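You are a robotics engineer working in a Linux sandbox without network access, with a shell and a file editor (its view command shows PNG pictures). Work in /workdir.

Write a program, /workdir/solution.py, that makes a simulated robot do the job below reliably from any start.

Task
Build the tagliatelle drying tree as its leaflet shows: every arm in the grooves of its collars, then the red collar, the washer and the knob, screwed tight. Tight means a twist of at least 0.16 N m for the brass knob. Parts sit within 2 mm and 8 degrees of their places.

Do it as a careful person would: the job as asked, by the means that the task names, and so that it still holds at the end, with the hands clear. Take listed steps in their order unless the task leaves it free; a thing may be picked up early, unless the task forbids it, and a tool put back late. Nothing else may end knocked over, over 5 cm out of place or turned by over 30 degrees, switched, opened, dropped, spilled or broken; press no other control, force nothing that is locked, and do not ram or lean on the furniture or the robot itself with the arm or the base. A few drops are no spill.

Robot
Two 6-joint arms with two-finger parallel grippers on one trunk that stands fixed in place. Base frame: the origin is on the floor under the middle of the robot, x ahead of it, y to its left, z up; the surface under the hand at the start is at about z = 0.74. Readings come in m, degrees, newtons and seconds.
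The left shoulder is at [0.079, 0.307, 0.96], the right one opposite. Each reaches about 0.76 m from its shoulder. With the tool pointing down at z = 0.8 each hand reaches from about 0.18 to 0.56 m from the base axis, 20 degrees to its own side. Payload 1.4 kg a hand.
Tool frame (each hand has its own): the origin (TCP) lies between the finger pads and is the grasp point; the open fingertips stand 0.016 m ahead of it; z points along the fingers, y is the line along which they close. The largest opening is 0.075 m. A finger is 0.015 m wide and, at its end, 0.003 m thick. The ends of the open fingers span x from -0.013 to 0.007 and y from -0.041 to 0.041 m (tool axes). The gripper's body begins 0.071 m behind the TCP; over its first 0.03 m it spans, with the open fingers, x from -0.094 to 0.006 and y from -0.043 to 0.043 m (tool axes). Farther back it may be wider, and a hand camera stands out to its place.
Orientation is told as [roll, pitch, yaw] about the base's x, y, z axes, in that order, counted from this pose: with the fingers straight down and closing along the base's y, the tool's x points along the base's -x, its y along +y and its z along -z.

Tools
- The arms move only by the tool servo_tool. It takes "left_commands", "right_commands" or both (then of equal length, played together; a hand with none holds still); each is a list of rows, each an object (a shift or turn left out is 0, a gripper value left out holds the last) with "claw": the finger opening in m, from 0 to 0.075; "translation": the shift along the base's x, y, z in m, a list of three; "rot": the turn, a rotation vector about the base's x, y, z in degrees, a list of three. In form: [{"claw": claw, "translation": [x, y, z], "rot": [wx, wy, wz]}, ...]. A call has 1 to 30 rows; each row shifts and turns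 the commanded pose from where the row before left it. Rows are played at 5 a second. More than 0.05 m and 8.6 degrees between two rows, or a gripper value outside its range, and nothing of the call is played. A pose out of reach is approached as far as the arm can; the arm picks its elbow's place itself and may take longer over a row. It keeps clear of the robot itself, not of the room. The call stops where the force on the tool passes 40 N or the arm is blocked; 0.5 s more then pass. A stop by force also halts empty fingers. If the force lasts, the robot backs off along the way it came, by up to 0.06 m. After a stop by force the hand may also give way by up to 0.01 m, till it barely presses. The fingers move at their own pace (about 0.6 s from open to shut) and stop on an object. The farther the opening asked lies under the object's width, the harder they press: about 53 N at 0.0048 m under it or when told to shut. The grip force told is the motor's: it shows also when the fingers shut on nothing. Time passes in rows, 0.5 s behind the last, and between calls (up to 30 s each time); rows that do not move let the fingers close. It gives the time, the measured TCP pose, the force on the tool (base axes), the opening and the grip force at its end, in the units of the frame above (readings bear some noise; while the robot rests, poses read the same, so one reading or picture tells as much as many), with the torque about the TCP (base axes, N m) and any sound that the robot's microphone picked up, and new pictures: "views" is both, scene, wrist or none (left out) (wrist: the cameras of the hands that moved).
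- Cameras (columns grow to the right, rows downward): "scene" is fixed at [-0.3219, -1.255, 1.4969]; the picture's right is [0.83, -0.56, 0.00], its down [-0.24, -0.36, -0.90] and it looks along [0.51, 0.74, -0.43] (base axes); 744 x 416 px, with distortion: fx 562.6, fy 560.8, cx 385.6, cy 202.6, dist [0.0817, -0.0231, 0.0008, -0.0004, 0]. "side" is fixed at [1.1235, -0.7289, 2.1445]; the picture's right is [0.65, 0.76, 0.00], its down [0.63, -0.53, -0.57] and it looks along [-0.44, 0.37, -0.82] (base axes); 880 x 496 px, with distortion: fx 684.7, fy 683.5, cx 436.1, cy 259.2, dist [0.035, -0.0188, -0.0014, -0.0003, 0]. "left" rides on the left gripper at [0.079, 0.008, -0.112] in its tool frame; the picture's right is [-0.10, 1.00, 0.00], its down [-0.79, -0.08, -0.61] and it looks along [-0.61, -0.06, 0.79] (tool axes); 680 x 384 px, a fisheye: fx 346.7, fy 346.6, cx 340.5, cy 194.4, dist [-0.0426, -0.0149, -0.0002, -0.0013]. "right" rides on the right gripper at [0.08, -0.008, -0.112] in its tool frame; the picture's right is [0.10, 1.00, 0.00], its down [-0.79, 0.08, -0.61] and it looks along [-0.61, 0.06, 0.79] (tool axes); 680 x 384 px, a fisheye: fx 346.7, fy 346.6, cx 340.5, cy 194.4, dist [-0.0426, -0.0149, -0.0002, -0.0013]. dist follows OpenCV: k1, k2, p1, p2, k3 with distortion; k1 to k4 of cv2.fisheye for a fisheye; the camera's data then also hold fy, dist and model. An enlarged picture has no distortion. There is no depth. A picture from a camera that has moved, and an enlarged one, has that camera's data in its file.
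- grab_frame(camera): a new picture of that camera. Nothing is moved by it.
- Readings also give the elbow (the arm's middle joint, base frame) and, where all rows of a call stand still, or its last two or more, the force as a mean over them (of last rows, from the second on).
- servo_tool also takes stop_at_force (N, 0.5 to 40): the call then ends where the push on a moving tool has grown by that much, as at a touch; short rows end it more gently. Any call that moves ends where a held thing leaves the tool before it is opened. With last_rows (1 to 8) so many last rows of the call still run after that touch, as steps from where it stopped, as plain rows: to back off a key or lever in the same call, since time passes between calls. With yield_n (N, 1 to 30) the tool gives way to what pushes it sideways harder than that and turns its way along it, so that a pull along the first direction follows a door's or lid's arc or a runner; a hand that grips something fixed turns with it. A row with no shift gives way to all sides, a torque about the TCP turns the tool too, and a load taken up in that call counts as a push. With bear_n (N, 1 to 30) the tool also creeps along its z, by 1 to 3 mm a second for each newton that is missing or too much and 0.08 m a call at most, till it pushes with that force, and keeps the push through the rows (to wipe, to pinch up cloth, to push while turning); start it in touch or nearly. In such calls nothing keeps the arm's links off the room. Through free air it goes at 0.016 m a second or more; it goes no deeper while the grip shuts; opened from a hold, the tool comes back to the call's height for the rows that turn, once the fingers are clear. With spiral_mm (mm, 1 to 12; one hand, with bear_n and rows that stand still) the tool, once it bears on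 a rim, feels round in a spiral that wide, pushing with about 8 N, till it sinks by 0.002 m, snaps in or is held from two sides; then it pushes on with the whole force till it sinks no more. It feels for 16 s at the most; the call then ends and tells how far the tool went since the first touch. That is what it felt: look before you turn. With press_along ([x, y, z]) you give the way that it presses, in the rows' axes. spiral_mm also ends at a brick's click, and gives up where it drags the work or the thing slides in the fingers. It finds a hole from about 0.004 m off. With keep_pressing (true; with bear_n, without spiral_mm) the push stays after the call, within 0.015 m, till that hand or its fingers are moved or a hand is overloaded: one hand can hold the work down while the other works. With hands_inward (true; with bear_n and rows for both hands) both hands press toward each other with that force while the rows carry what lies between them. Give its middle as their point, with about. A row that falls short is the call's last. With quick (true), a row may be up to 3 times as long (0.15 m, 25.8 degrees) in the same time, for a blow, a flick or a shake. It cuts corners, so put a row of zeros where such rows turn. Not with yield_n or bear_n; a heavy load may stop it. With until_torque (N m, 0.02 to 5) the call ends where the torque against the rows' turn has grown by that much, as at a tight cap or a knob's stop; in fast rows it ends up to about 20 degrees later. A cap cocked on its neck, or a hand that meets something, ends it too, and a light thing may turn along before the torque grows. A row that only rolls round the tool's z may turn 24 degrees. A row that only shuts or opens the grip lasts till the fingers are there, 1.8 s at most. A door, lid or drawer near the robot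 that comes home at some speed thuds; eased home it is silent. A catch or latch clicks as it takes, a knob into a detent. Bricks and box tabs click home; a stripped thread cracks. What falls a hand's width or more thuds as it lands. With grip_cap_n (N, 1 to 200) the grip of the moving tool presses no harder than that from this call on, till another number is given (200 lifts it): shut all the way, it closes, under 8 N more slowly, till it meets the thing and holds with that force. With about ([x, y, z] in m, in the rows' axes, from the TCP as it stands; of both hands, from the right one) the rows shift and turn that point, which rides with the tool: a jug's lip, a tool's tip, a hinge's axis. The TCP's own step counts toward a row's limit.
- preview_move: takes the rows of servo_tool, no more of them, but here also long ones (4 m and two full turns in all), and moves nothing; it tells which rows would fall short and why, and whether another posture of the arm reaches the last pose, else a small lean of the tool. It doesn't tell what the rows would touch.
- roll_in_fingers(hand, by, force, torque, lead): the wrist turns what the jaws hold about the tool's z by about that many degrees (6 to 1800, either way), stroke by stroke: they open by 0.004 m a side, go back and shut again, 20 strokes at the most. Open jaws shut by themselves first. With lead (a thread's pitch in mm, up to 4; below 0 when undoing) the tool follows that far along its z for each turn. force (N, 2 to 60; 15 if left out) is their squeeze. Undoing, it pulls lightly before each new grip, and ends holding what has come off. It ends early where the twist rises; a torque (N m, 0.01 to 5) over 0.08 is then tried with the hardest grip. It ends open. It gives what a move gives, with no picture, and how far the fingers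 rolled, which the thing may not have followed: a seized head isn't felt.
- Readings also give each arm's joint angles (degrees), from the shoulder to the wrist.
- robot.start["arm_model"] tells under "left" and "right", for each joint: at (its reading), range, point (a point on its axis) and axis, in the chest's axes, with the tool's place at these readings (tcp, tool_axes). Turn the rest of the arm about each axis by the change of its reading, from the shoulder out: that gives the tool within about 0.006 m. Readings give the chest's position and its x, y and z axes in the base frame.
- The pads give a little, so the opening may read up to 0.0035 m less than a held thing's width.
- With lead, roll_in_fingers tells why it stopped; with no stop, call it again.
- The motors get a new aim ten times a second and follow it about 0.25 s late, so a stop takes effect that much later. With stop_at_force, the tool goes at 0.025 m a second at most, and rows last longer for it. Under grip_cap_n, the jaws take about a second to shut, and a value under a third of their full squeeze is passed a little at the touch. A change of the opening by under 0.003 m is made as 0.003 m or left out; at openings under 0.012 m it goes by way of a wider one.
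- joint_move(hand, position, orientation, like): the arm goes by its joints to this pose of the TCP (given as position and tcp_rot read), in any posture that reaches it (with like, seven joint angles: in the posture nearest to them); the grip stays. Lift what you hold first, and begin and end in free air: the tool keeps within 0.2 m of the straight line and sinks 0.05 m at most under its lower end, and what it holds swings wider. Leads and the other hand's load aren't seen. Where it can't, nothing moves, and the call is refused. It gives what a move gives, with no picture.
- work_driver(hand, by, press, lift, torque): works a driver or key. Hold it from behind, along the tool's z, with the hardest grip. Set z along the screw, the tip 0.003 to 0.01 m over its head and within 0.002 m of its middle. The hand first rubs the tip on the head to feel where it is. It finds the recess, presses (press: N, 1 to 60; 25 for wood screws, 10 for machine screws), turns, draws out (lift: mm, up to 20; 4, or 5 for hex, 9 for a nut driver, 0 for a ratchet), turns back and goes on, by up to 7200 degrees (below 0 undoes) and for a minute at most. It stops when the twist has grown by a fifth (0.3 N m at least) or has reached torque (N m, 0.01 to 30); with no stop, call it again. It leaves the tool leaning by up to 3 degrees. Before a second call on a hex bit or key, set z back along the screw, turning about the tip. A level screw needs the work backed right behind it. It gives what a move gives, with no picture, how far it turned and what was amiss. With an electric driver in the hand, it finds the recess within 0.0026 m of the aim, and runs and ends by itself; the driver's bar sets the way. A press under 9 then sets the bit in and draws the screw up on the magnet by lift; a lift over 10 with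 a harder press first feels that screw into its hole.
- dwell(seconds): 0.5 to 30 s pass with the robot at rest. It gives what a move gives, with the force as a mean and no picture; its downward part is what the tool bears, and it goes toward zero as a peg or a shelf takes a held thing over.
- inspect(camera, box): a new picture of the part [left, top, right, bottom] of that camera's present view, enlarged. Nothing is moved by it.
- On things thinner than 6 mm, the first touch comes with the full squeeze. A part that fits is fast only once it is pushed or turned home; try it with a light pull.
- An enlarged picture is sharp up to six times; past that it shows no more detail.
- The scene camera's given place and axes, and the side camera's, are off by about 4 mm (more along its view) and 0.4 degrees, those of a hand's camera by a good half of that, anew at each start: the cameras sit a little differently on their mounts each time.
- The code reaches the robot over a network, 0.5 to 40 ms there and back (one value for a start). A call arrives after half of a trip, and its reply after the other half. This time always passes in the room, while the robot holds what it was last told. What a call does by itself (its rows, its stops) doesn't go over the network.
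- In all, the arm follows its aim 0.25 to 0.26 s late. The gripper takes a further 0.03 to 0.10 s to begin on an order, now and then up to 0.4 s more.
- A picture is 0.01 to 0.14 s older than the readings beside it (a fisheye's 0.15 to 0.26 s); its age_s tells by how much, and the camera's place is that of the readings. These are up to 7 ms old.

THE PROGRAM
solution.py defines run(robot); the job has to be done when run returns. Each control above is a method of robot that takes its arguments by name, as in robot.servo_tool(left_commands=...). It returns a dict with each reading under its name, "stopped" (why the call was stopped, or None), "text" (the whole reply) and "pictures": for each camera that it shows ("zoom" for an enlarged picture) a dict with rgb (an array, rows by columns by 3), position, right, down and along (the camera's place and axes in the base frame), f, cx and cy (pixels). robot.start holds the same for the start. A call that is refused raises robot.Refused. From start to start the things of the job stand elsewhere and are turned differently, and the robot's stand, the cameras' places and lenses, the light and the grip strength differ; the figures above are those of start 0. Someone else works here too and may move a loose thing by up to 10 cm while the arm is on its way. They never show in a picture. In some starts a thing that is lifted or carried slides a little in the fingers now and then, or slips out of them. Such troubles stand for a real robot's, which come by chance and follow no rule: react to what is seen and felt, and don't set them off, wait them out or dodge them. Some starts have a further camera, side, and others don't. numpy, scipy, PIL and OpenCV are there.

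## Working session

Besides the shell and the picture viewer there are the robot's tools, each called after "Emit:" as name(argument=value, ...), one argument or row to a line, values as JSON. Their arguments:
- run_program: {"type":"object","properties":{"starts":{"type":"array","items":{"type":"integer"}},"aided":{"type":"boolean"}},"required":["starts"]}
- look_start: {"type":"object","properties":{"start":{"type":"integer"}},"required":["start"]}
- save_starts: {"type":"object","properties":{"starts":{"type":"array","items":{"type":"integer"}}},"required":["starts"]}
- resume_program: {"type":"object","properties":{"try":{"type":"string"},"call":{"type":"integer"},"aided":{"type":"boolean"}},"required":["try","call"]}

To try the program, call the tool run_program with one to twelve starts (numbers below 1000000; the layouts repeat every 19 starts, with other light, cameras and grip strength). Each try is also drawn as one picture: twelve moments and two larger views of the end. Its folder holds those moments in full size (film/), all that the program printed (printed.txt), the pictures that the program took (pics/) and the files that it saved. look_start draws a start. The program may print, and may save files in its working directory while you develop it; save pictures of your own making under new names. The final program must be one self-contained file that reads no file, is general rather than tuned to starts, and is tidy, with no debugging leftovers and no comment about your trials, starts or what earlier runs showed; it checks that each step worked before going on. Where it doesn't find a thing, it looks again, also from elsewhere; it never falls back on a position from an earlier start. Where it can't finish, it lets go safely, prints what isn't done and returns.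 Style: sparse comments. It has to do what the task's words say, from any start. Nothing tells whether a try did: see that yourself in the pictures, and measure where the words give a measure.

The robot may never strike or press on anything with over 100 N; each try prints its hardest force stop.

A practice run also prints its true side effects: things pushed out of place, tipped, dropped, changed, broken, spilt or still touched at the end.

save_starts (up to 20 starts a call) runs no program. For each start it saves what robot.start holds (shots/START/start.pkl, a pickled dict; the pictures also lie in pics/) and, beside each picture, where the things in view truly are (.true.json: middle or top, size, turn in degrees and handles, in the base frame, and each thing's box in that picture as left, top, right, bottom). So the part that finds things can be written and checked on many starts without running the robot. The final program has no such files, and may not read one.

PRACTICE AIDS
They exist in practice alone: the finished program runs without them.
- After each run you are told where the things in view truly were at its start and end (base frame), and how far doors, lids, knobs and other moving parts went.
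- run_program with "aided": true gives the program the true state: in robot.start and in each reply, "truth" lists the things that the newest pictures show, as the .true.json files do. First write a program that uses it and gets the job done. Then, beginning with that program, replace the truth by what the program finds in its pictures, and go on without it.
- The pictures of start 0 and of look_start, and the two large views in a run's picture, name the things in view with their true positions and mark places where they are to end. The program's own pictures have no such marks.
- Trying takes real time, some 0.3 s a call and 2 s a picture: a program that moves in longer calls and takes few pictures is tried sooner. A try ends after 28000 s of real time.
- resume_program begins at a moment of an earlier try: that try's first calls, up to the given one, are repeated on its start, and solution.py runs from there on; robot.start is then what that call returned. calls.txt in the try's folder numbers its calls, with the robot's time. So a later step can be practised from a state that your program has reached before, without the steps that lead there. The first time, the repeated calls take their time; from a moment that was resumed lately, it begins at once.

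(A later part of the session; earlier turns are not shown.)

```bash
cd /workdir && sed -n 1150,1560p solution.py
```

```text
def upset(kind, T):
    """How far a part is from standing; some are the same either way up."""
    return abs(wrap(tilt_of(T))) if kind in (COLLAR, WASHER) else tilt_of(T)


class Job:
    def __init__(self, robot):
        self.hands = self.left, self.right = Hand(robot, "left"), Hand(robot, "right")
        self.left.other, self.right.other = self.right, self.left
        self.tree = None
        self.things = []
        self.failed = []
        self.dropped = set()
        self.taken = None
        self.unsure = False
        self.twist = 0.0

    def obstacles(self, without=None):
        return np.vstack([self.tree.cloud()] + [apply(t.T, t.kind.cloud) for t in self.things if t is not without])

    def floor(self, place):
        """The height over the table of what lies under a place."""
        if length((place - self.tree.place)[:2]) < FOOT_RADIUS:
            return 26 * MM
        return 5 * MM * any(thing.kind is TRAY and thing.covers(place, -4 * MM) for thing in self.things)

    def go_to_lookout(self, hand, lookout):
        place, heading, lean = lookout
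        side = np.sign(hand.shoulder[1])
        target = hand.standpoint(np.multiply(place, [1, side, 1]), side * heading * DEG, lean * DEG, self.obstacles())
        if target is not None and length(gap(target, hand.tool)) > 0.04:
            hand.travel(target, self.obstacles(), None if hand.load else 0.075)

    def park(self, hand):
        self.go_to_lookout(hand, LOOKOUTS[0])
        hand.regain_aim()

    def survey(self, hand):
        """Renews what is known of the loose things in the hand's view. Returns those seen."""
        view, others = hand.look(), self.tree.shapes()
        layout, seen = Layout(view, others), []
        for kind in [TRAY, *dict.fromkeys(STEPS[self.tree.level:])]:
            found = [thing for thing in layout.find(kind, self.floor, kind in self.dropped)
                     if min(length((thing.place - h.shoulder)[:2]) for h in self.hands) < 0.71]
            gone = lambda old: (view.clear(apply(old.T, kind.cloud[::7]), others).mean() > 0.8
                                or any(thing.covers(old.place) for thing in found))
            self.things = [old for old in self.things if old.kind is not kind or not gone(old)] + found
            seen += found
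        return seen

    # ------------------------------------------------------------ getting ready

    def calibrate(self, hand):
        side = np.sign(hand.shoulder[1])
        fingers = []

        def look():
            view = hand.look()
            (shape, tool), view.blockers = view.blockers[0], []
            seen = fit(view, shape, tool, spread(3, 0.25, 0.25))
            if seen.support > 0.45:
                fingers.append(gap(inverse(seen.T) @ view.camera, mount))
                hand.mount = nudged(mount, np.median(fingers, 0))
            view.camera, view.blockers = tool @ hand.mount, [(shape, tool)]
            return view

        mount = hand.mount
        for heading, lean in ((30, 27), (10, 35), (50, 20), (30, 45)):
            hand.move(pose([0.3, side * 0.17, 1.0], tool_axes(-side * heading * DEG, lean * DEG)), rest=3, claw=0.075)
            view = look()
            seen = find_foot(view)
            if seen:
                break
        else:
            raise Setback("the foot of the tree was not found")
        calibration = Calibration(hand, seen.T[:3, 3])
        calibration.add(view, seen)
        views = [view]
        for swing, back, height, lean in ((0, 150, 190, 20), (35, 110, 160, 35), (-35, 110, 160, 35), (0, 180, 110, 25),
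                                          (-30, 70, 240, 35), (0, 50, 290, 40), (30, 70, 240, 35), (0, 80, 160, 50)):
            place = calibration.foot[:3, 3]
            heading = hand.radial(place) + swing * DEG
            spot = place + (UP * height - flat(heading) * back) * MM
            target = hand.standpoint(spot, heading, lean * DEG, FOOT_CLOUD + place)
            if target is None:
                continue
            hand.travel(target, FOOT_CLOUD + place)
            view = look()
            seen = fit_widely(view, PLAIN_FOOT, *calibration.predict(view))
            seen = seen if seen.support > 0.55 else find_foot(view)
            if seen:
                calibration.add(view, seen)
                views.append(view)
        if len(calibration.sightings) < 5:
            raise Setback(f"the {hand.side} arm could not be calibrated on the foot")
        for view in views:
            view.move_to(hand.chain.true(view.joints), hand.mount)
        return calibration.foot[:3, 3], views

    def better_place(self, views):
        """A free place for the foot at which both hands reach the rod's tip with room to turn."""
        grid, here = table_grid(5 * MM), self.tree.place
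        free = length(grid - here) < FOOT_RADIUS + 8 * MM
        for view in views:
            _, red, _ = view.colours()
            at = view.pixels(grid)
            free |= (view.sample(red, at) < -0.09) & view.inside(at)
        free = cv2.medianBlur(free.astype(np.uint8), 5)
        room = cv2.distanceTransform(free, cv2.DIST_L2, 5) * 5 * MM
        cell = lambda points: tuple(np.moveaxis(np.rint((points - grid[0, 0]) / (5 * MM)).astype(int)[..., :2], -1, 0))
        passable = np.all([room[cell(here + (grid - here) * t)] > FOOT_RADIUS + 6 * MM * t for t in (0.3, 0.6, 1)], 0)
        beyond = sum(np.maximum(length((grid - hand.shoulder)[..., :2]) - reach, 0)
                     for hand, reach in ((self.right, 0.525), (self.left, 0.57)))
        cost = length(grid - here) + 5 * beyond + 2 * np.maximum(0.115 - room, 0)
        cost[~passable] = np.inf
        cost[cell(here)] = 5 * beyond[cell(here)] - 0.06
        return grid[np.unravel_index(cost.argmin(), cost.shape)]

    def slide_foot(self, goal):
        hand, tree = self.right, self.tree
        radial = hand.radial(tree.place)
        heading = radial + np.clip(wrap(bearing(tree.place - goal) - radial), -20 * DEG, 20 * DEG)
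        offset = UP * 50 * MM - flat(heading) * 6 * MM
        grip = pose(tree.place + offset, tool_axes(heading, 56 * DEG))
        hand.travel(backed_off(grip, 50 * MM, 25 * MM), self.obstacles(), 0.075)
        self.find_tree(hand)
        grip = pose(tree.place + offset, grip[:3, :3])
        hand.move(backed_off(grip, 0, 8 * MM), grip, speed=0.05, rest=2)
        hand.fingers(0, 200)
        end, aim, way = shifted(grip, goal - tree.place), grip, unit(goal - tree.place)
        for _ in range(10):
            miss = (end - hand.tool)[:3, 3] * [1, 1, 0]
            if miss @ way < 8 * MM or hand.opening < 0.02:
                break
            poses = [shifted(aim, miss * min(1, 0.035 / length(miss)) * share) for share in np.linspace(0, 1, 7)[1:]]
            hand.follow(hand.path(poses), rest=1, free=False)
            aim = poses[-1]
        hand.relax()
        tree.place = tree.place + (hand.tool - grip)[:3, 3] * [1, 1, 0]
        hand.fingers(0.075)
        hand.move(backed_off(hand.tool, 0, 10 * MM), backed_off(hand.tool, 70 * MM, 50 * MM), speed=0.08, rest=2)
        self.find_tree(hand, 6)

    def find_tree(self, hand, shift=2):
        view = hand.look()
        seen = self.tree.sight(view, shift=shift)
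        if seen.support < 0.5:
            raise Setback("the tree is not where it was")
        self.tree.place = np.r_[seen.T[:2, 3], TABLE]

    def check_tree(self, hand):
        """Makes sure of the tree's place and turn, from afar; it may have been moved."""
        tree = self.tree
        for swing in (0, -25, 25):
            heading = hand.radial(tree.place) + swing * DEG
            target = hand.standpoint(tree.place + UP * 0.27 - flat(heading) * 0.22, heading, 25 * DEG, tree.cloud())
            if target is None:
                continue
            hand.travel(target, self.obstacles())
            view = hand.look()
            seen = best_fit(tree.sight(view, shift=3), tree.sight(view, shift=6, place=spot_foot(view)[0]))
            if seen.support > 0.55:
                break
        else:
            raise Setback("the tree was not found again")
        moved = length((seen.T[:3, 3] - tree.place)[:2]) > 5 * MM
        if moved:
            tree.place = np.r_[seen.T[:2, 3], TABLE]
        if tree.level:
            tree.follow_turn(view, seen.T)
        elif moved:
            tree.yaw = None
        return moved

    def find_groove(self, hand):
        tree, yaws = self.tree, []
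        self.park(hand.other)
        for swing in (-25, 25, 0, -45, 45):
            heading = hand.radial(tree.place) + swing * DEG
            target = hand.standpoint(tree.seat + (UP * 70 - flat(heading) * 45) * MM, heading, 40 * DEG, tree.cloud())
            if target is None:
                continue
            hand.travel(target, self.obstacles())
            view = hand.look(around(tree.seat, 32 * MM, -25 * MM, 12 * MM))
            cov = jitter(view, tree.place, 0.5, 0.05) + spread(0.1, 0.02, 3)
            seen = fit_any_yaw(view, FOOT, tree.sight(view).T, cov)
            yaw = yaw_of(seen.T)
            close = [wrap(other - yaw) for other in yaws if abs(wrap(other - yaw)) < 2 * DEG]
            if close:
                tree.yaw = yaw + np.mean(close + [0])
                return
            yaws.append(yaw)
        raise Setback("the groove of the foot could not be made out")

    def ready_right_hand(self):
        self.tree = None
        self.left.move(pose([0.3, 0.4, 0.99], tool_axes(0, 10 * DEG)))
        place, views = self.calibrate(self.right)
        self.tree = Tree(place)
        self.park(self.right)
        self.survey(self.right)
        goal = self.better_place(views)
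        if length(goal - place) > 10 * MM:
            self.slide_foot(goal)

    def ready_left_hand(self):
        self.park(self.right)
        place, _ = self.calibrate(self.left)
        if length(self.tree.place - place) > 40 * MM:
            raise Setback("the hands disagree on the tree's place")
        self.left.chain.error[:3] += self.tree.place - place
        self.park(self.left)
        if self.check_tree(self.right):
            raise Setback("the tree has been moved")

    # ------------------------------------------------------------ picking

    def tried(self, thing):
        """The headings from which taking a thing has failed."""
        return [heading for place, heading in self.failed if length(place - thing.place) < 20 * MM]

    def best_thing(self, kind, things):
        def cost(thing):
            trouble = len(self.tried(thing)) + fallen(thing.T)
            return length(thing.place - self.tree.place) + 0.25 * trouble + 4 * max(0.58 - thing.merit, 0)

        return min((thing for thing in things if thing.kind is kind), key=cost, default=None)

    def search(self, kind):
        """A loose part of the kind, from memory or from one lookout after another."""
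        first = self.left if kind is ARM else self.right
        for hand, lookout in product((first, first.other), LOOKOUTS):
            thing = self.best_thing(kind, self.things)
            if thing and thing.merit > 0.5:
                return thing
            self.park(hand.other)
            self.go_to_lookout(hand, lookout)
            self.survey(hand)
        return self.best_thing(kind, self.things)

    def fetch(self, kind):
        """Finds a part of the kind and picks it up. Returns the hand that holds it."""
        for _ in range(8):
            old = self.search(kind)
            if old is None:
                break
            hand = self.left if old.place[1] > (-0.12 if kind is ARM else 0.1) else self.right
            self.park(hand.other)
            views = (hand.standpoint(old.place + UP * height, hand.radial(old.place), lean * DEG, self.obstacles())
                     for height, lean in ((0.16 if kind is ARM else 0.12, 20), (0.17, 10), (0.17, 35)))
            target = next((T for T in views if T is not None), None)
            if target is not None:
                hand.travel(target, self.obstacles(), 0.075)
            self.things.remove(old)
            thing = self.best_thing(kind, [t for t in self.survey(hand) if length(t.place - old.place) < 0.04])
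            if thing:
                self.pick(hand, thing)
                if not fallen(self.taken[1]):
                    return hand
                self.stand_up(hand)
        self.dropped.add(kind)
        raise Missing(f"no {kind.name} was found")

    def standing_grasps(self, hand, thing):
        """Ways to take a part for the rod: cost, spare opening, tool pose, and the pose that it needs over the rod."""
        tree, kind, place = self.tree, thing.kind, thing.place
        radial, ahead, tip = hand.radial(place), hand.radial(tree.place), tipping(thing.T)
        headings = radial + np.arange(-90, 91, 10) * DEG
        changes = [(0, 0, 22), (0, 0, 12), (5, 0, 12), (5, 4, 10), (0, 7, 10), (6, 7, 14)]
        if kind is ARM:
            lengthwise = radial + wrap(yaw_of(thing.T) - radial)
            headings = [lengthwise, lengthwise - np.pi * np.sign(lengthwise - radial)]
            changes = [(0, 0, 18), (0, 0, 10)]
        floor = TABLE + self.floor(place)
        if kind is WASHER:
            changes = [(-2.5 * (place[2] < floor + 4 * MM), 0, spare) for spare in (22, 12)]
        for lean, (rank, (back, up, spare)) in product(np.arange(30, 59, 4) * DEG, enumerate(np.multiply(changes, MM))):
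            lowest = finger_level(grip_pose(kind, place, 0, lean))
            up = max(up, floor - 1.5 * MM - lowest)
            if lowest + up > place[2] + max(kind.height - 4 * MM, 0):
                continue
            on_top = grip_pose(kind, tree.tip + UP * 20 * MM, ahead, lean, back, up)
            for heading in headings:
                cost = abs(lean / DEG - (33 if kind is WASHER else 42)) / 10 + rank / 2 + abs(heading - radial) / 2
                if kind in (COLLAR, RED):
                    across = wrap(heading - yaw_of(thing.T))
                    cost += 4 * max(abs(wrap(tree.wanted() + across - ahead)) - 25 * DEG, 0)
                    cost += 3 * (tree.level < 4 and abs(across) < 22 * DEG)
                yield cost, spare, tip @ grip_pose(kind, place, heading, lean, back, up), on_top

    def righting_grasps(self, hand, thing):
        """Ways to take a fallen part by its diameter, so that another lean of the fingers raises its axis."""
        kind, middle, axis = thing.kind, apply(thing.T, thing.kind.middle), thing.T[:3, 2]
        radial = hand.radial(middle)
        headings = bearing(axis) + np.array([0, np.pi]) if axis[2] > -0.97 else radial + np.arange(-60, 61, 20) * DEG
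        for heading, lean, back, spare in product(headings, LEANS, (8 * MM, 12 * MM), (22 * MM, 12 * MM)):
            tool = pose(middle, tool_axes(heading, lean)) @ pose(-UP * back)
            tool = shifted(tool, UP * max(kind.lowest(thing.T) + MM - finger_level(tool), 0))
            left = min(upset(kind, pose(axes=tool_axes(0, end)) @ inverse(tool) @ thing.T) for end in LEANS)
            yield left / (15 * DEG) + abs(wrap(heading - radial, 2 * np.pi)) / 2 + 100 * back - 50 * spare, spare, tool

    def plan_grasp(self, hand, thing):
        """The tool pose and opening that leave most room and least to do afterwards."""
        kind, obstacles, tried = thing.kind, self.obstacles(thing), self.tried(thing)
        grasps = self.righting_grasps if fallen(thing.T) else self.standing_grasps
        points, best = apply(thing.T, kind.cloud[::5]), (np.inf, -np.inf, None, None)
        for cost, spare, tool, *later in sorted(grasps(hand, thing), key=lambda grasp: grasp[0]):
            cost += sum(abs(wrap(heading_of(tool) - heading)) < 15 * DEG for heading in tried)
            if cost >= best[0] or not all(map(hand.reaches, (tool, backed_off(tool), *later))):
                continue
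            q, opening = hand.chain.solve(tool), kind.width + spare
            stages = [(0.03, opening), (0.015, opening), *product([0], np.linspace(opening, kind.width, 4))]
            room = min(hand.clearance(backed_off(tool, 0, rise), obstacles, width, q) for rise, width in stages)
            eye = (backed_off(tool) @ hand.mount)[:3, 3]
            hidden = sum(other.hides(points, eye).mean() for other in self.things if other is not thing)
            cost += 600 * max(4 * MM - room, 0) + 1200 * max(1 * MM - room, 0) + 5 * max(hidden - 0.2, 0)
            if cost < best[0]:
                best = (cost, room, tool, opening)
        if best[2] is None or best[1] < -MM and not tried:
            self.failed.append((thing.place, np.nan))
            raise Setback(f"there is no way to the {kind.name} at {thing.place.round(3)}")
        return best[2:]

    def look_closely(self, hand, thing):
        kind = thing.kind
        view = hand.look(apply(thing.T, kind.cloud * 1.5))
        seen = fit_part(view, kind, thing.T, spread(3, 6 if kind is KNOB or kind in self.dropped else 1, 3, 3))
        if kind is KNOB and kind in self.dropped:
            seen = fit_fallen(view, kind, apply(thing.T, kind.middle), kind.lowest(thing.T), seen)
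        if seen.support < 0.45:
            self.things.remove(thing)
            self.failed.append((thing.place, heading_of(hand.tool)))
            raise Setback(f"the {kind.name} is not where it was")
        return seen.T

    def pick(self, hand, thing):
        kind = thing.kind
        for _ in range(3):
            tool, opening = self.plan_grasp(hand, thing)
            hand.travel(backed_off(tool), self.obstacles(), opening)
            old, T = thing.T, self.look_closely(hand, thing)
            tipped = length((tipping(T) - tipping(old))[:3, 2])
            thing.T = T if tipped > 15 * DEG else pose(old[:3, 3], T[:3, :3])
            twist = wrap(yaw_of(T) - yaw_of(old)) * (kind not in (WASHER, KNOB) and not fallen(T))
            if abs(twist) < 10 * DEG and tipped < 5 * DEG:
                break
        if tipped > 15 * DEG:
            raise Setback(f"how the {kind.name} lies could not be made out")
        tool = upright(T[:3, 3], twist * (kind is ARM)) @ shifted(tool, -old[:3, 3])
        self.failed.append((thing.place, heading_of(tool)))
        hand.move(backed_off(tool, 0, 18 * MM), tool, speed=0.04, rest=2)
        hand.settle(tool, 1.5 * MM, 1.5 * DEG, 2)
        hand.fingers(0, kind.squeeze)
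        if not hand.holds(kind):
            hand.fingers(opening)
            raise Setback(f"the {kind.name} was not gripped")
        held = inverse(hand.tool) @ T
        held[1, 3] = 0
        hand.load, self.taken = (kind, held), (hand.tool, T)
        self.things.remove(thing)
        if kind is WASHER and kind not in self.dropped:
            self.things.append(Thing(PEG, T, 1))
        hand.move(backed_off(tool, 0, 25 * MM), speed=0.06, rest=2)
        self.feel_load(hand, self.look_at_load(hand))

    def look_at_load(self, hand, *points):
        kind, held = hand.load
        return hand.look(np.vstack([apply(hand.tool @ held, kind.cloud * 1.25), *points]))

    def feel_load(self, hand, view):
        """Measures how the held part sits in the fingers; it may have slid."""
        kind, held = hand.load
        tool = hand.tool
        T, frame = tool @ held, np.kron(np.eye(2), turn(UP * heading_of(tool)))
        L = lever(T[:3, 3] - tool[:3, 3]) @ frame
        seen = Fit(T)
        for slide, side, pitch, good in ((1.5, 0.6, 2, 0.8), (4, 0.7, 7, 0.6), (8, 1.5, 15, 0)):
            sigma = np.repeat([MM, DEG], 3) * [slide, side, slide, 2 * side, pitch, side if kind is ARM else 3]
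            other = fit_widely(view, kind.shape, T, L @ np.diag(sigma ** 2) @ L.T, good=0.78, tries=int(slide))
            seen = other if other.support > seen.support + 0.015 else seen
            if seen.support > good:
                break
        if seen.support < 0.35 or not hand.holds(kind):
            raise Setback(f"the {kind.name} is not in the fingers as it should be")
        hand.load = (kind, inverse(tool) @ seen.T)
        return seen.T

    def put_back(self, hand):
        """Sets the held part down where it was taken from."""
        (kind, held), (first, home) = hand.load, self.taken
        for share in (1, 0.7, 0.4, 0):
            tool = nudged(first, gap(home @ inverse(held), first) * share)
            tool = shifted(tool, UP * (MM + kind.lowest(home) - kind.lowest(tool @ held)))
            if hand.reaches(tool) and hand.clearance(tool, self.obstacles(), kind.width) > 0:
                break
        self.set_down(hand, tool)

    def stand_up(self, hand):
        """Sets the held part down on a roomy spot, as nearly upright as the hand can."""
        (kind, held), obstacles, options = hand.load, self.obstacles(), []
        spots = [spot for spot in table_grid(15 * MM).reshape(-1, 3)
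                 if any(thing.kind is TRAY and thing.covers(spot, -30 * MM) for thing in self.things)]
        for spot in [apply(self.taken[1], kind.middle), *spots]:
            crowded = max(55 * MM - length((obstacles - spot)[:, :2]).min(), 0)
            cost = 100 * crowded + 10 * abs(length((spot - hand.shoulder)[:2]) - 0.37)
            options += [(cost + abs(swing), spot, hand.radial(spot) + swing) for swing in np.arange(-60, 61, 30) * DEG]
        tilts = [(upset(kind, pose(axes=tool_axes(0, lean)) @ held) / (10 * DEG), lean) for lean in LEANS]
        for (_, spot, heading), (_, lean) in sorted(product(options, tilts), key=lambda pair: pair[0][0] + pair[1][0]):
            tool = pose(axes=tool_axes(heading, lean))
            tool = shifted(tool, spot - apply(tool @ held, kind.middle))
```

```bash
cd /workdir && sed -n 1560,2060p solution.py
```

```text
            tool = shifted(tool, spot - apply(tool @ held, kind.middle))
            lowest = min(kind.lowest(tool @ held), finger_level(tool))
            tool = shifted(tool, UP * (TABLE + self.floor(spot) + MM - lowest))
            if (hand.reaches(tool) and hand.reaches(backed_off(tool, 10 * MM, 30 * MM))
                    and hand.clearance(tool, obstacles, kind.width + 0.02, hand.chain.solve(tool)) > 3 * MM):
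                return self.set_down(hand, tool)
        raise Setback(f"there is no room to stand the {kind.name} up")

    def set_down(self, hand, tool):
        kind, held = hand.load
        hand.travel(backed_off(tool, 10 * MM, 30 * MM), self.obstacles())
        hand.move(backed_off(tool, 0, 12 * MM), tool, speed=0.04, rest=2)
        self.things.append(Thing(kind, tool @ held, 0.6))
        self.let_go(hand, 0, 35 * MM)

    def let_go(self, hand, back=20 * MM, up=20 * MM):
        kind, hand.load = hand.load[0], None
        hand.relax()
        hand.fingers(kind.width + 0.02)
        self.withdraw(hand, back, up)

    def withdraw(self, hand, back, up):
        poses = (backed_off(hand.tool, back + more, up * share) for share in (1, 0.5, 0) for more in (0, 0.015))
        target = next(filter(hand.reaches, poses), None)
        if target is not None:
            hand.move(target, speed=0.08, rest=2)

    # ------------------------------------------------------------ stacking

    def holding(self, hand, place, yaw):
        return upright(place, yaw) @ inverse(hand.load[1])

    def facing_yaw(self, hand, place):
        """The held part's turn when the hand points at a place from the shoulder."""
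        return yaw_of(hand.tool @ hand.load[1]) - heading_of(hand.tool) + hand.radial(place)

    def nearest_yaw(self, hand, place, wanted, swing=np.pi):
        """The turn of the held part nearest to the wanted one that the hand can give it at a place."""
        middle = self.facing_yaw(hand, place)
        for away in np.linspace(np.clip(wrap(wanted - middle), -swing, swing), 0, 19):
            if hand.reaches(self.holding(hand, place, middle + away)):
                return middle + away
        raise Setback(f"the {hand.side} hand cannot reach the rod")

    def hover(self, hand, yaw):
        """Holds the part over the rod's tip, and stands the other hand where it sees both from the side."""
        tip, watcher = self.tree.tip, hand.other
        self.park(watcher)
        hand.travel(self.holding(hand, tip + UP * 20 * MM, yaw), self.obstacles())
        for swing, lean in product((15, 0), (43, 50)):
            heading = watcher.radial(tip) - np.sign(watcher.shoulder[1]) * swing * DEG
            target = watcher.standpoint(tip + UP * 0.11 - flat(heading) * 0.2, heading, lean * DEG, self.obstacles())
            if target is not None:
                return watcher.travel(target, self.obstacles(), 0.075)

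    def sight_hole(self, hand):
        """Where the rod's tip and the held part's hole are. The other hand's picture settles depth and height."""
        tree, kind, gripper = self.tree, hand.load[0], gripper_shape(hand.opening)
        view = self.look_at_load(hand, around(tree.tip, 28 * MM, -70 * MM, 0))
        T = self.feel_load(hand, view)
        tip, _ = tree.sight_tip(view, [(kind.shape, T)])
        side = hand.other.look(around(tree.tip, 45 * MM, -55 * MM, 35 * MM))
        side_tip, shows = tree.sight_tip(side, [(kind.shape, T), (gripper, hand.tool)])
        if not shows:
            raise Setback("the tree is not where it was")
        shift, ray, side_ray = side_tip - tip, unit(tip - view.eye), unit(tip - side.eye)
        cov = spread(0.3, 0.3, 0.3, 1.5) + along(ray, 2.5 * MM)
        fingers = fit(side, gripper, shifted(hand.tool, shift), cov, [(kind.shape, shifted(T, shift))]).T
        shape = ARM_HOLE if kind is ARM else kind.shape
        seen = fit_widely(side, shape, shifted(T, shift), cov, [(gripper, fingers)], tries=3)
        depth, rise, _ = np.linalg.solve(np.c_[ray, UP, side_ray], seen.T[:3, 3] - shift - T[:3, 3])
        return tip - (ray * depth + UP * rise) * (seen.support > 0.55), T[:3, 3]

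    def line_up(self, hand, yaw, aside):
        """Brings the held part's hole over the rod's tip. Returns the shoulder's turn down to the tip."""
        tip, kind, aside = self.tree.tip, hand.load[0], flat(heading_of(hand.tool)) * aside
        q = hand.path([self.holding(hand, tip + aside - UP * 2 * MM, yaw)])[0]
        hand.follow(np.linspace(hand.joints, q - [0, 2.0 * DEG, 0, 0, 0, 0], 7)[1:], rest=3)
        for _ in range(5):
            tip, _ = self.sight_hole(hand)
            step = hand.offset(hand.load[1][:3, 3], tip + aside)
            off = np.abs(step) * [0, 0, 0, 1, 1, 0] > (0.25 if kind in (COLLAR, RED) else 0.16) * DEG
            if not off.any():
                break
            hand.nudge(step, off)
        return step[1]

    def thread(self, hand):
        """Lowers the held part onto the rod by the shoulder alone, which keeps its line."""
        tree = self.tree
        yaw = self.nearest_yaw(hand, tree.tip + UP * 20 * MM, tree.wanted(), 20 * DEG * (hand.load[0] is not WASHER))
        self.hover(hand, yaw)
        for aside in ASIDES:
            for angle in (self.line_up(hand, yaw, aside) + 0.9 * DEG, 0.7 * DEG):
                hand.lower_shoulder(angle)
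                tip, hole = self.sight_hole(hand)
                if hole[2] < tip[2] - 3 * MM and length((hole - tip)[:2]) < 7 * MM:
                    tree.newest = hand.tool @ hand.load[1]
                    return self.park(hand.other)
            hand.lower_shoulder(-2.4 * DEG)
        raise Setback(f"the {hand.load[0].name} did not go onto the rod")

    def glide(self, hand, *stations, speed=0.05):
        """Takes the held part along and round the rod, through pairs of height and yaw."""
        T = hand.tool @ hand.load[1]
        now, poses = np.array([T[2, 3], stations[0][1] - wrap(stations[0][1] - yaw_of(T), 2 * np.pi)]), []
        for station in np.array(stations):
            count = int(length((station - now) * [1, 0.1]) / (0.2 * speed)) + 1
            steps = np.linspace(now, station, count + 1)[1:]
            poses += [self.holding(hand, [*self.tree.place[:2], z], yaw) for z, yaw in steps]
            now = station
        hand.follow(hand.path(poses), rest=2, free=False)
        self.tree.newest = upright(self.tree.seat, yaw_of(hand.tool @ hand.load[1]))

    def least_lean(self):
        """The lean at which the rod misses the gripper's body while a collar is held at its seat."""
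        above = ROD_TIP - self.tree.height(self.tree.level) - COLLAR.grip[2]
        return min(np.arccos(min(63 * MM / above, 1)), 57 * DEG) if above > 0 else 0

    def lean_back(self, hand, angle):
        """Pivots the fingers on a collar that the rod holds upright."""
        kind, start, T = hand.load[0], hand.tool, hand.tool @ hand.load[1]
        middle = pose(apply(T, [0, 0, 14 * MM]))
        pivoted = lambda angle: middle @ pose(axes=turn(-start[:3, 1] * angle)) @ inverse(middle) @ start
        path = hand.path(map(pivoted, [*np.linspace(0, angle + 3 * DEG, 8)[1:], angle + 3 * DEG, angle]))
        hand.fingers(0, 5)
        hand.follow(path, rest=2, free=False)
        hand.fingers(0, kind.squeeze)
        hand.load = (kind, inverse(hand.tool) @ T)
        self.feel_load(hand, self.look_at_load(hand))

    def lower(self, hand, slack):
        """Turns the held part toward its groove, rocks it into the groove if it gets there, and lets go.

        An arm that does not get there is left where the other hand can take it.
        """
        tree, kind = self.tree, hand.load[0]
        seat, wanted = tree.seat, tree.wanted()
        for _ in range(2):
            short = self.least_lean() - np.arccos(-hand.load[1][2, 2])
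            if kind is COLLAR and short > DEG:
                self.glide(hand, (tree.tip[2] - 70 * MM, yaw_of(hand.tool @ hand.load[1])))
                self.lean_back(hand, short + 2.5 * DEG)
        now = yaw_of(hand.tool @ hand.load[1])
        if kind is WASHER:
            self.glide(hand, (seat[2] + 5 * MM, now), speed=0.025)
            return self.let_go(hand)
        pause = seat + UP * 9 * MM
        yaw = self.nearest_yaw(hand, pause, wanted)
        if kind is ARM and abs(wrap(yaw - wanted)) > slack:
            mine, others = hand.radial(seat), hand.other.radial(seat)
            yaw = self.nearest_yaw(hand, pause, others + np.clip(mine - others, -42 * DEG, 42 * DEG))
        self.glide(hand, (pause[2], yaw - wrap(yaw - now, 2 * np.pi)), (pause[2], yaw))
        view = self.look_at_load(hand, around(seat, 40 * MM, -60 * MM, 0))
        trunk = tree.sight(view, [(kind.shape, self.feel_load(hand, view))])
        bottom = seat[2] + np.clip(apply(trunk.T, seat - tree.place)[2] - seat[2], -3 * MM, 3 * MM)
        if abs(wrap(yaw - wanted)) <= slack:
            turns = [yaw + angle * DEG for angle in (0, 3, -3, 1.5, 0)]
            turns = [a for a in turns if hand.reaches(self.holding(hand, seat, a))] or [yaw]
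            self.glide(hand, *[(bottom - 3.5 * MM, a) for a in turns], speed=0.02)
        else:
            self.glide(hand, (bottom + GROOVE_DEPTH - 1.5 * MM, yaw), speed=0.02)
        self.let_go(hand)

    def take_on_rod(self):
        """Grips the newest part again with the hand that can turn it farthest toward its groove."""
        tree, options = self.tree, []
        kind, place, cloud = STEPS[tree.level], tree.newest[:3, 3], tree.cloud()
        below = cloud[cloud[:, 2] < tree.seat[2] - 2 * MM]
        leans = [max(lean * DEG, self.least_lean() * (kind is COLLAR)) for lean in (45, 55, 62)]
        for hand, lean in product(self.hands, leans):
            radial = hand.radial(place)
            if kind is ARM:
                heading = radial + wrap(yaw_of(tree.newest) - radial)
                twist = radial + wrap(tree.wanted() - radial) - heading
            else:
                twist = wrap(tree.wanted() - yaw_of(tree.newest))
                heading = radial + np.clip(-twist / 2, -0.6, 0.6)
            tools = [grip_pose(kind, place + UP * 9 * MM, heading + angle, lean) for angle in np.linspace(0, twist, 10)]
            roomy = lambda T: hand.clearance(shifted(T, -UP * 9 * MM), below, kind.width + 0.02) > 3 * MM
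            good = np.cumprod([hand.reaches(T) and roomy(T) for T in tools]).sum()
            if good and hand.reaches(backed_off(tools[0], 25 * MM, 10 * MM)):
                cost = abs(twist) * (10 - good) / 9 + 0.01 * (abs(wrap(heading + twist - radial)) + 2 * lean)
                options.append((cost, heading, lean, hand))
        if not options:
            raise Setback(f"the {kind.name} cannot be reached on the rod")
        _, heading, lean, hand = min(options, key=lambda option: option[0])
        self.park(hand.other)
        self.grip_on_rod(hand, kind, heading, lean)
        return hand

    def seen_shift(self, view, others=()):
        """How far the top of the tree shows from where it is thought to be."""
        tree = self.tree
        trunk = tree.sight(view, others)
        return np.clip(apply(trunk.T, tree.seat - tree.place) - tree.seat, -6 * MM, 6 * MM) * (trunk.support > 0.35)

    def grip_on_rod(self, hand, kind, heading, lean):
        T = self.tree.newest
        tool = grip_pose(kind, T[:3, 3], heading, lean)
        tool = shifted(tool, apply(tipping(T), tool[:3, 3]) - tool[:3, 3])
        hand.travel(backed_off(tool, 25 * MM, 19 * MM), self.obstacles(), kind.width + 0.02)
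        shift = self.seen_shift(hand.look(around(T[:3, 3], 60 * MM, -60 * MM, 35 * MM)), [(kind.shape, T)])
        hand.move(backed_off(shifted(tool, shift), 0, 8 * MM), shifted(tool, shift), speed=0.04, rest=2)
        hand.fingers(0, kind.squeeze)
        hand.load = (kind, inverse(hand.tool) @ shifted(T, shift))
        if not hand.holds(kind):
            raise Setback(f"the {kind.name} was not gripped on the rod")
        if tilt_of(T) > 5 * DEG:
            self.feel_load(hand, self.look_at_load(hand))

    def watch_top(self, hand):
        """A picture of the tree's top from the side of its highest arm."""
        tree = self.tree
        poses = [T for kind, T in [*tree.parts(), (STEPS[tree.level], tree.newest)] if kind is ARM and T is not None]
        radial = hand.radial(tree.place)
        hidden = lambda heading: max(40 * DEG - abs(wrap(heading - yaw_of(poses[-1]))), 0) if poses else 0
        headings = radial + np.arange(-45, 46, 15) * DEG
        for heading in sorted(headings, key=lambda h: hidden(h) + 0.2 * abs(h - heading_of(hand.tool))):
            target = hand.standpoint(tree.seat + (UP * 50 - flat(heading) * 45) * MM, heading, 45 * DEG, tree.cloud())
            if target is not None:
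                hand.travel(target, self.obstacles(), 0.075)
                break
        return hand.look(around(tree.seat, 0.09 if STEPS[tree.level] is ARM else 0.06, -0.07, 0.04))

    def check_top(self, first):
        """Whether the next part sits in its place. If one hand does not see it on the rod, the other one looks."""
        tree, guess = self.tree, self.tree.newest
        for hand in (first, first.other):
            tree.newest = guess
            self.park(hand.other)
            seated = self.sight_top(self.watch_top(hand))
            if tree.newest is not None:
                return seated and STEPS[tree.level] is not KNOB
        return False

    def sight_top(self, view):
        """Looks for the next part on the rod and notes its pose. Returns whether it sits in its place."""
        tree, kind = self.tree, STEPS[self.tree.level]
        guess = upright(tree.seat + UP * 7 * MM * (kind is KNOB), tree.wanted()) if tree.newest is None else tree.newest
        rise = guess[2, 3] - tree.seat[2] if kind is KNOB else 1.5 * MM
        trunk = tree.sight(view, [(kind.shape, guess)])
        if trunk.support < 0.4:
            raise Setback("the tree is not where it was")
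        guess = trunk.T @ upright(UP * (tree.height(tree.level) + rise), yaw_of(guess))
        others, cov = tree.shapes(trunk.T), spread(0.5, 0.7, 2.5, 2)
        seen = fit_part(view, kind, guess, cov, others)
        if seen.support < 0.7 and kind is not KNOB:
            tipped = fit_part(view, kind, shifted(guess, UP * 2 * MM), spread(0.7, 5, 8, 3), others)
            seen = tipped if tipped.support > max(seen.support + 0.1, 0.68) else seen
        above = (inverse(trunk.T) @ seen.T)[2, 3] - tree.height(tree.level)
        off = wrap(yaw_of(seen.T) - tree.wanted()) * (kind is not WASHER)
        crept = (apply(trunk.T, tree.seat - tree.place) - tree.seat) * [1, 1, 0]
        if length(crept) > 2.5 * MM:
            tree.place = tree.place + 0.7 * crept
        axes = (tipping(seen.T) @ upright(UP, yaw_of(seen.T)))[:3, :3]
        tree.newest = pose(tree.seat + UP * max(above, 0), axes) if seen.support > 0.55 else None
        return tree.newest is not None and above < 1.5 * MM and abs(off) < 4.5 * DEG and tilt_of(seen.T) < 5 * DEG

    def add_part(self):
        tree, kind = self.tree, STEPS[self.tree.level]
        if tree.yaw is None:
            self.find_groove(self.left)
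        if tree.newest is None:
            hand = self.fetch(kind)
            self.thread(hand)
            self.lower(hand, 2 * DEG)
        else:
            hand = self.take_on_rod()
            self.lower(hand, 5 * DEG)
        if self.check_top(hand):
            tree.accept()
            self.failed = []

    # ------------------------------------------------------------ the knob

    def start_knob(self, hand):
        """Sets the held knob on the rod's tip and gives it a first turn."""
        tree, top = self.tree, self.tree.tip + UP * 20 * MM
        middle = self.facing_yaw(hand, top)
        first = self.nearest_yaw(hand, top, middle + 45 * DEG)
        last = self.nearest_yaw(hand, tree.tip, middle - 65 * DEG)
        for aside in ASIDES:
            self.hover(hand, first)
            hand.lower_shoulder(self.line_up(hand, first, aside) + 0.7 * DEG)
            self.park(hand.other)
            height = (hand.tool @ hand.load[1])[2, 3] - 3 * MM
            self.glide(hand, (height, first), (height, last))
            view = self.look_at_load(hand, around(tree.tip, 28 * MM, -70 * MM, 0))
            T = self.feel_load(hand, view)
            offset = T[:3, 3] - tree.sight_tip(view, [(KNOB.shape, T)])[0]
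            if offset[2] < -3 * MM and length(offset[:2]) < 6 * MM:
                tree.newest = pose(tree.tip + UP * offset[2])
                return self.let_go(hand)
            self.glide(hand, (height + 3 * MM, first), (top[2], first))
            tree.newest = None
        raise Setback("the knob did not take the thread")

    def swing_range(self, hand, other_tool):
        """The widest run of headings, clockwise, through which the hand can turn the knob."""
        tree, obstacles = self.tree, apply(other_tool, HAND_CLOUD)
        headings = hand.radial(tree.place) + np.arange(56, -57, -4) * DEG
        fits = lambda T: hand.reaches(T) and hand.clearance(T, obstacles, 0.06) > 20 * MM
        good = [all(fits(knob_grip(place, heading)) for place in (tree.seat, tree.tip)) for heading in headings]
        runs = [[heading for _, heading in run] for ok, run in groupby(zip(good, headings), lambda pair: pair[0]) if ok]
        return max(runs, key=len, default=[])

    def brace_poses(self, hand):
        """Poses in which shut fingers stand against the leading side of a top arm, each with the way there.

        The lower arm of the two is held a little short of its angle, for the play in the grooves above it.
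        """
        tree, options = self.tree, []
        arms = [T for kind, T in tree.parts() if kind is ARM]
        for rank, end, swing, lean in product((0, 1), (0, np.pi), (0, -20, -40, 20), (42, 52, 62)):
            T = arms[-1 - rank]
            out = tree.yaw + TWIST * (len(arms) - 1 - rank) + end + (0.5 + 2 * rank) * DEG
            place, way = T[:3, 3] + flat(out) * 112 * MM + UP * 6 * MM, flat(out + np.pi / 2)
            heading = hand.radial(place) + swing * DEG
            near = abs(wrap(out - hand.other.radial(tree.place) - np.pi, 2 * np.pi))
            cost = 3 * max(110 * DEG - near, 0) + rank + abs(wrap(heading - out)) / 2 + (swing / 60 + lean / 30)
            arm = apply(upright(T[:3, 3], out), ARM.cloud)
            options.append((cost, pose(place, tool_axes(heading, lean * DEG)), way, arm))
        for cost, T, way, arm in sorted(options, key=lambda option: option[0]):
            poses = [shifted(T, -way * back * MM) for back in range(12, 40)]
            T = next((T for T in poses if hand.clearance(T, arm, 0) > 0), T)
            before = shifted(T, -way * 14 * MM)
            in_reach = hand.reaches(T) and hand.reaches(backed_off(before, 10 * MM, 35 * MM))
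            if in_reach and hand.clearance(before, tree.cloud(), 0) > 5 * MM:
                yield T, before

    def brace(self, hand):
        """Keeps the arms from being dragged round by the knob. Returns the pose to retreat to."""
        for T, before in self.brace_poses(hand):
            if len(self.swing_range(hand.other, T)) > 9:
                hand.travel(backed_off(before, 10 * MM, 35 * MM), self.obstacles(), 0)
                shift = self.seen_shift(hand.look())
                T, before = shifted(T, shift), shifted(before, shift)
                hand.move(before, speed=0.04, rest=2)
                hand.move(T, speed=0.02, rest=2)
                hand.settle(T, MM, 2 * DEG, 2)
                return before
        raise Setback("the arms cannot be braced")

    def swing(self, hand, heading):
        """Takes the open fingers round the knob in an arch that keeps them off the red collar."""
        start, place = heading_of(hand.tool), self.tree.newest[:3, 3]
        shares = np.linspace(0, 1, int(abs(heading - start) / (7 * DEG)) + 3)[1:]
        poses = [knob_grip(place + UP * 6 * MM * np.sin(np.pi * s), start + (heading - start) * s) for s in shares]
        hand.follow(hand.eased(hand.path(poses)), rest=2)
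        hand.settle(poses[-1], 2.2 * MM, 2 * DEG, 2)

    def knob_gap(self, hand):
        """How far the knob still has to go down."""
        tree = self.tree
        self.sight_top(hand.look(around(tree.seat, 45 * MM, -60 * MM, 40 * MM)))
        if tree.newest is None:
            raise Setback("the knob is not on the rod")
        return tree.newest[2, 3] - tree.seat[2]

    def stroke(self, hand, headings, idle):
        """Grips and turns the knob, with one halt for each torque in idle, which a loose knob would read as.

        Returns the readings and whether they tell of a tight knob. The grip slips before the thread can strip.
        """
        hand.fingers(0, 42)
        if not hand.holds(KNOB):
            raise Setback("the knob was not gripped on the rod")
        torques, tight = [], False
        for part in np.array_split(headings[1:], len(idle)):
            hand.follow(hand.path(knob_grip(self.tree.newest[:3, 3], heading) for heading in part), rest=2, free=False)
            torques.append(hand.torque)
            twist = np.subtract(torques, idle[:len(torques)])
            tight = np.maximum(twist - 0.12, 0).sum() > 0.25
            if tight:
                self.twist = twist.max()
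                break
        hand.relax()
        hand.fingers(0.06)
        self.tree.newest = shifted(self.tree.newest, UP * PITCH * (part[-1] - headings[0]) / (2 * np.pi))
        self.swing(hand, headings[0])
        return torques, tight

    def run_down(self, hand):
        """Spins the knob down to just over the washer. Returns the torque that this reads as."""
        tree, torques = self.tree, []
        self.park(hand.other)
        headings = self.swing_range(hand, hand.other.tool)[::2]
        if len(headings) < 5:
            raise Setback("the knob cannot be reached on the rod")
        grip = knob_grip(tree.newest[:3, 3], headings[0])
        hand.travel(backed_off(grip, 20 * MM, 25 * MM), self.obstacles(), 0.06)
        hand.move(backed_off(grip, 0, 8 * MM), grip, speed=0.04, rest=2)
        advance = PITCH * (headings[0] - headings[-1]) / (2 * np.pi)
        for _ in range(10):
            way = self.knob_gap(hand) - 1.3 * MM
            if way < 0:
                return np.median(torques or 0.15)
            for _ in range(int(np.clip(way / advance, 1, 2 * MM / advance))):
                torques += self.stroke(hand, headings, [np.inf])[0]
        raise Setback("the knob does not run down")

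    def tighten(self, hand, idle):
        before = self.brace(hand.other)
        headings = self.swing_range(hand, hand.other.tool)
        self.swing(hand, headings[0])
        readings = [np.full(len(headings) - 1, idle)]
        for _ in range(20):
            torques, tight = self.stroke(hand, headings, np.median(readings[-5:], 0))
            if tight:
                break
            readings.append(torques)
        if not tight or self.knob_gap(hand) > 1.3 * MM:
            raise Setback("the knob did not come tight")
        self.tree.accept()
        hand.other.move(before, backed_off(before, 10 * MM, 35 * MM), speed=0.05, rest=2)
        self.withdraw(hand, 20 * MM, 35 * MM)

    def add_knob(self):
        if self.tree.newest is None:
            self.start_knob(self.fetch(KNOB))
        self.tighten(self.right, self.run_down(self.right))

    # ------------------------------------------------------------ when a step fails

    def free(self, hand):
        """Takes a hand out of whatever it was doing, and empties it."""
        hand.play([STILL])
        if hand.load and (self.tree.newest is not None or not hand.holds(hand.load[0])):
            self.unsure = True
            self.dropped.add(hand.load[0])
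            self.let_go(hand)
        elif hand.load:
            self.withdraw(hand, 0, 40 * MM)
            hand.regain_aim()
            self.put_back(hand)
        elif hand.opening < 0.07 or hand.adrift:
            if hand.opening > 5 * MM:
                hand.relax()
                hand.fingers(min(max(hand.opening, 0.03) + 0.015, 0.075))
            self.withdraw(hand, 25 * MM, 40 * MM)
        hand.regain_aim()

    def recover(self):
        """Frees the hands and finds out anew where the tree is and what is on the rod."""
        for hand in self.hands:
            self.free(hand)
        if self.tree is not None and self.tree.level < len(STEPS):
            self.park(self.left)
            self.check_tree(self.right)
            if self.unsure and self.check_top(self.right):
                self.tree.accept()
            self.unsure = False

    def persist(self, step, done=None, patience=4):
        trouble = None
        while patience > 0:
            patience -= 1
            try:
                if trouble:
                    self.recover()
                    if done is not None and done():
                        return
                trouble = None
                step()
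                if done is None or done():
                    return
            except (Setback, np.linalg.LinAlgError) as setback:
                trouble = setback
                if isinstance(setback, Missing):
                    patience, self.unsure = patience - 6, True
        raise trouble or Setback("it would not go into its place")

    def stand_clear(self):
        for step, hand in product((self.free, self.park), self.hands):
            with suppress(Setback, np.linalg.LinAlgError):
                if self.tree is not None:
                    step(hand)

    def build(self):
        self.persist(self.ready_right_hand)
        self.persist(self.ready_left_hand)
        self.stack()

    def stack(self):
        while (level := self.tree.level) < len(STEPS):
            self.persist(self.add_knob if STEPS[level] is KNOB else self.add_part, lambda: self.tree.level > level, 14)


def run(robot):
    job = Job(robot)
    try:
        job.build()
    except (Setback, np.linalg.LinAlgError, robot.Refused) as setback:
        missing = STEPS[job.tree.level if job.tree else 0:]
        print(f"Not finished: {setback}. Not yet in place: {', '.join(kind.name for kind in missing)}.")
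    else:
        print(f"The tree is built; its knob took a twist of {job.twist:.2f} N m.")
    finally:
        job.stand_clear()
```

```bash
cd /workdir && ls runs/043_start107/pics/*.png | tail -45 | tr '\n' ' '; cat w/mont.py; python3 w/mont.py w/m107.png 6 0.3 $(ls runs/043_start107/pics/*.png | tail -36)
```

```text
runs/043_start107/pics/682_zoom.png runs/043_start107/pics/684_zoom.png runs/043_start107/pics/687_zoom.png runs/043_start107/pics/689_zoom.png runs/043_start107/pics/691_zoom.png runs/043_start107/pics/693_zoom.png runs/043_start107/pics/695_zoom.png runs/043_start107/pics/697_zoom.png runs/043_start107/pics/698_zoom.png runs/043_start107/pics/700_zoom.png runs/043_start107/pics/703_zoom.png runs/043_start107/pics/705_zoom.png runs/043_start107/pics/707_zoom.png runs/043_start107/pics/709_zoom.png runs/043_start107/pics/712_zoom.png runs/043_start107/pics/714_zoom.png runs/043_start107/pics/716_zoom.png runs/043_start107/pics/718_zoom.png runs/043_start107/pics/720_zoom.png runs/043_start107/pics/722_zoom.png runs/043_start107/pics/724_zoom.png runs/043_start107/pics/725_zoom.png runs/043_start107/pics/727_zoom.png runs/043_start107/pics/729_zoom.png runs/043_start107/pics/730_zoom.png runs/043_start107/pics/732_zoom.png runs/043_start107/pics/734_zoom.png runs/043_start107/pics/736_zoom.png runs/043_start107/pics/739_zoom.png runs/043_start107/pics/741_zoom.png runs/043_start107/pics/743_zoom.png runs/043_start107/pics/745_zoom.png runs/043_start107/pics/747_zoom.png runs/043_start107/pics/749_zoom.png runs/043_start107/pics/750_zoom.png runs/043_start107/pics/752_zoom.png runs/043_start107/pics/755_zoom.png runs/043_start107/pics/757_zoom.png runs/043_start107/pics/759_zoom.png runs/043_start107/pics/761_zoom.png runs/043_start107/pics/763_zoom.png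 runs/043_start107/pics/770_zoom.png runs/043_start107/pics/773_zoom.png runs/043_start107/pics/775_zoom.png runs/043_start107/pics/777_zoom.png import sys,cv2,numpy as np
def mont(files,out,cols=2,scale=1.0,labels=None):
    ims=[]
    for i,f in enumerate(files):
        im=cv2.imread(f) if isinstance(f,str) else f.copy()
        if im is None: im=np.zeros((100,100,3),np.uint8)
        im=cv2.resize(im,None,fx=scale,fy=scale,interpolation=cv2.INTER_AREA if scale<1 else cv2.INTER_CUBIC)
        lab=labels[i] if labels else (f[-32:] if isinstance(f,str) else str(i))
        cv2.putText(im,lab,(4,14),0,0.45,(0,0,0),3);cv2.putText(im,lab,(4,14),0,0.45,(0,255,255),1)
        ims.append(im)
    h=max(i.shape[0] for i in ims);w=max(i.shape[1] for i in ims)
    rows=(len(ims)+cols-1)//cols
    M=np.zeros((rows*h,cols*w,3),np.uint8)
    for k,im in enumerate(ims):
        M[k//cols*h:k//cols*h+im.shape[0],k%cols*w:k%cols*w+im.shape[1]]=im
    cv2.imwrite(out,M)
if __name__=='__main__':
    mont(sys.argv[4:],sys.argv[1],int(sys.argv[2]),float(sys.argv[3]))
```

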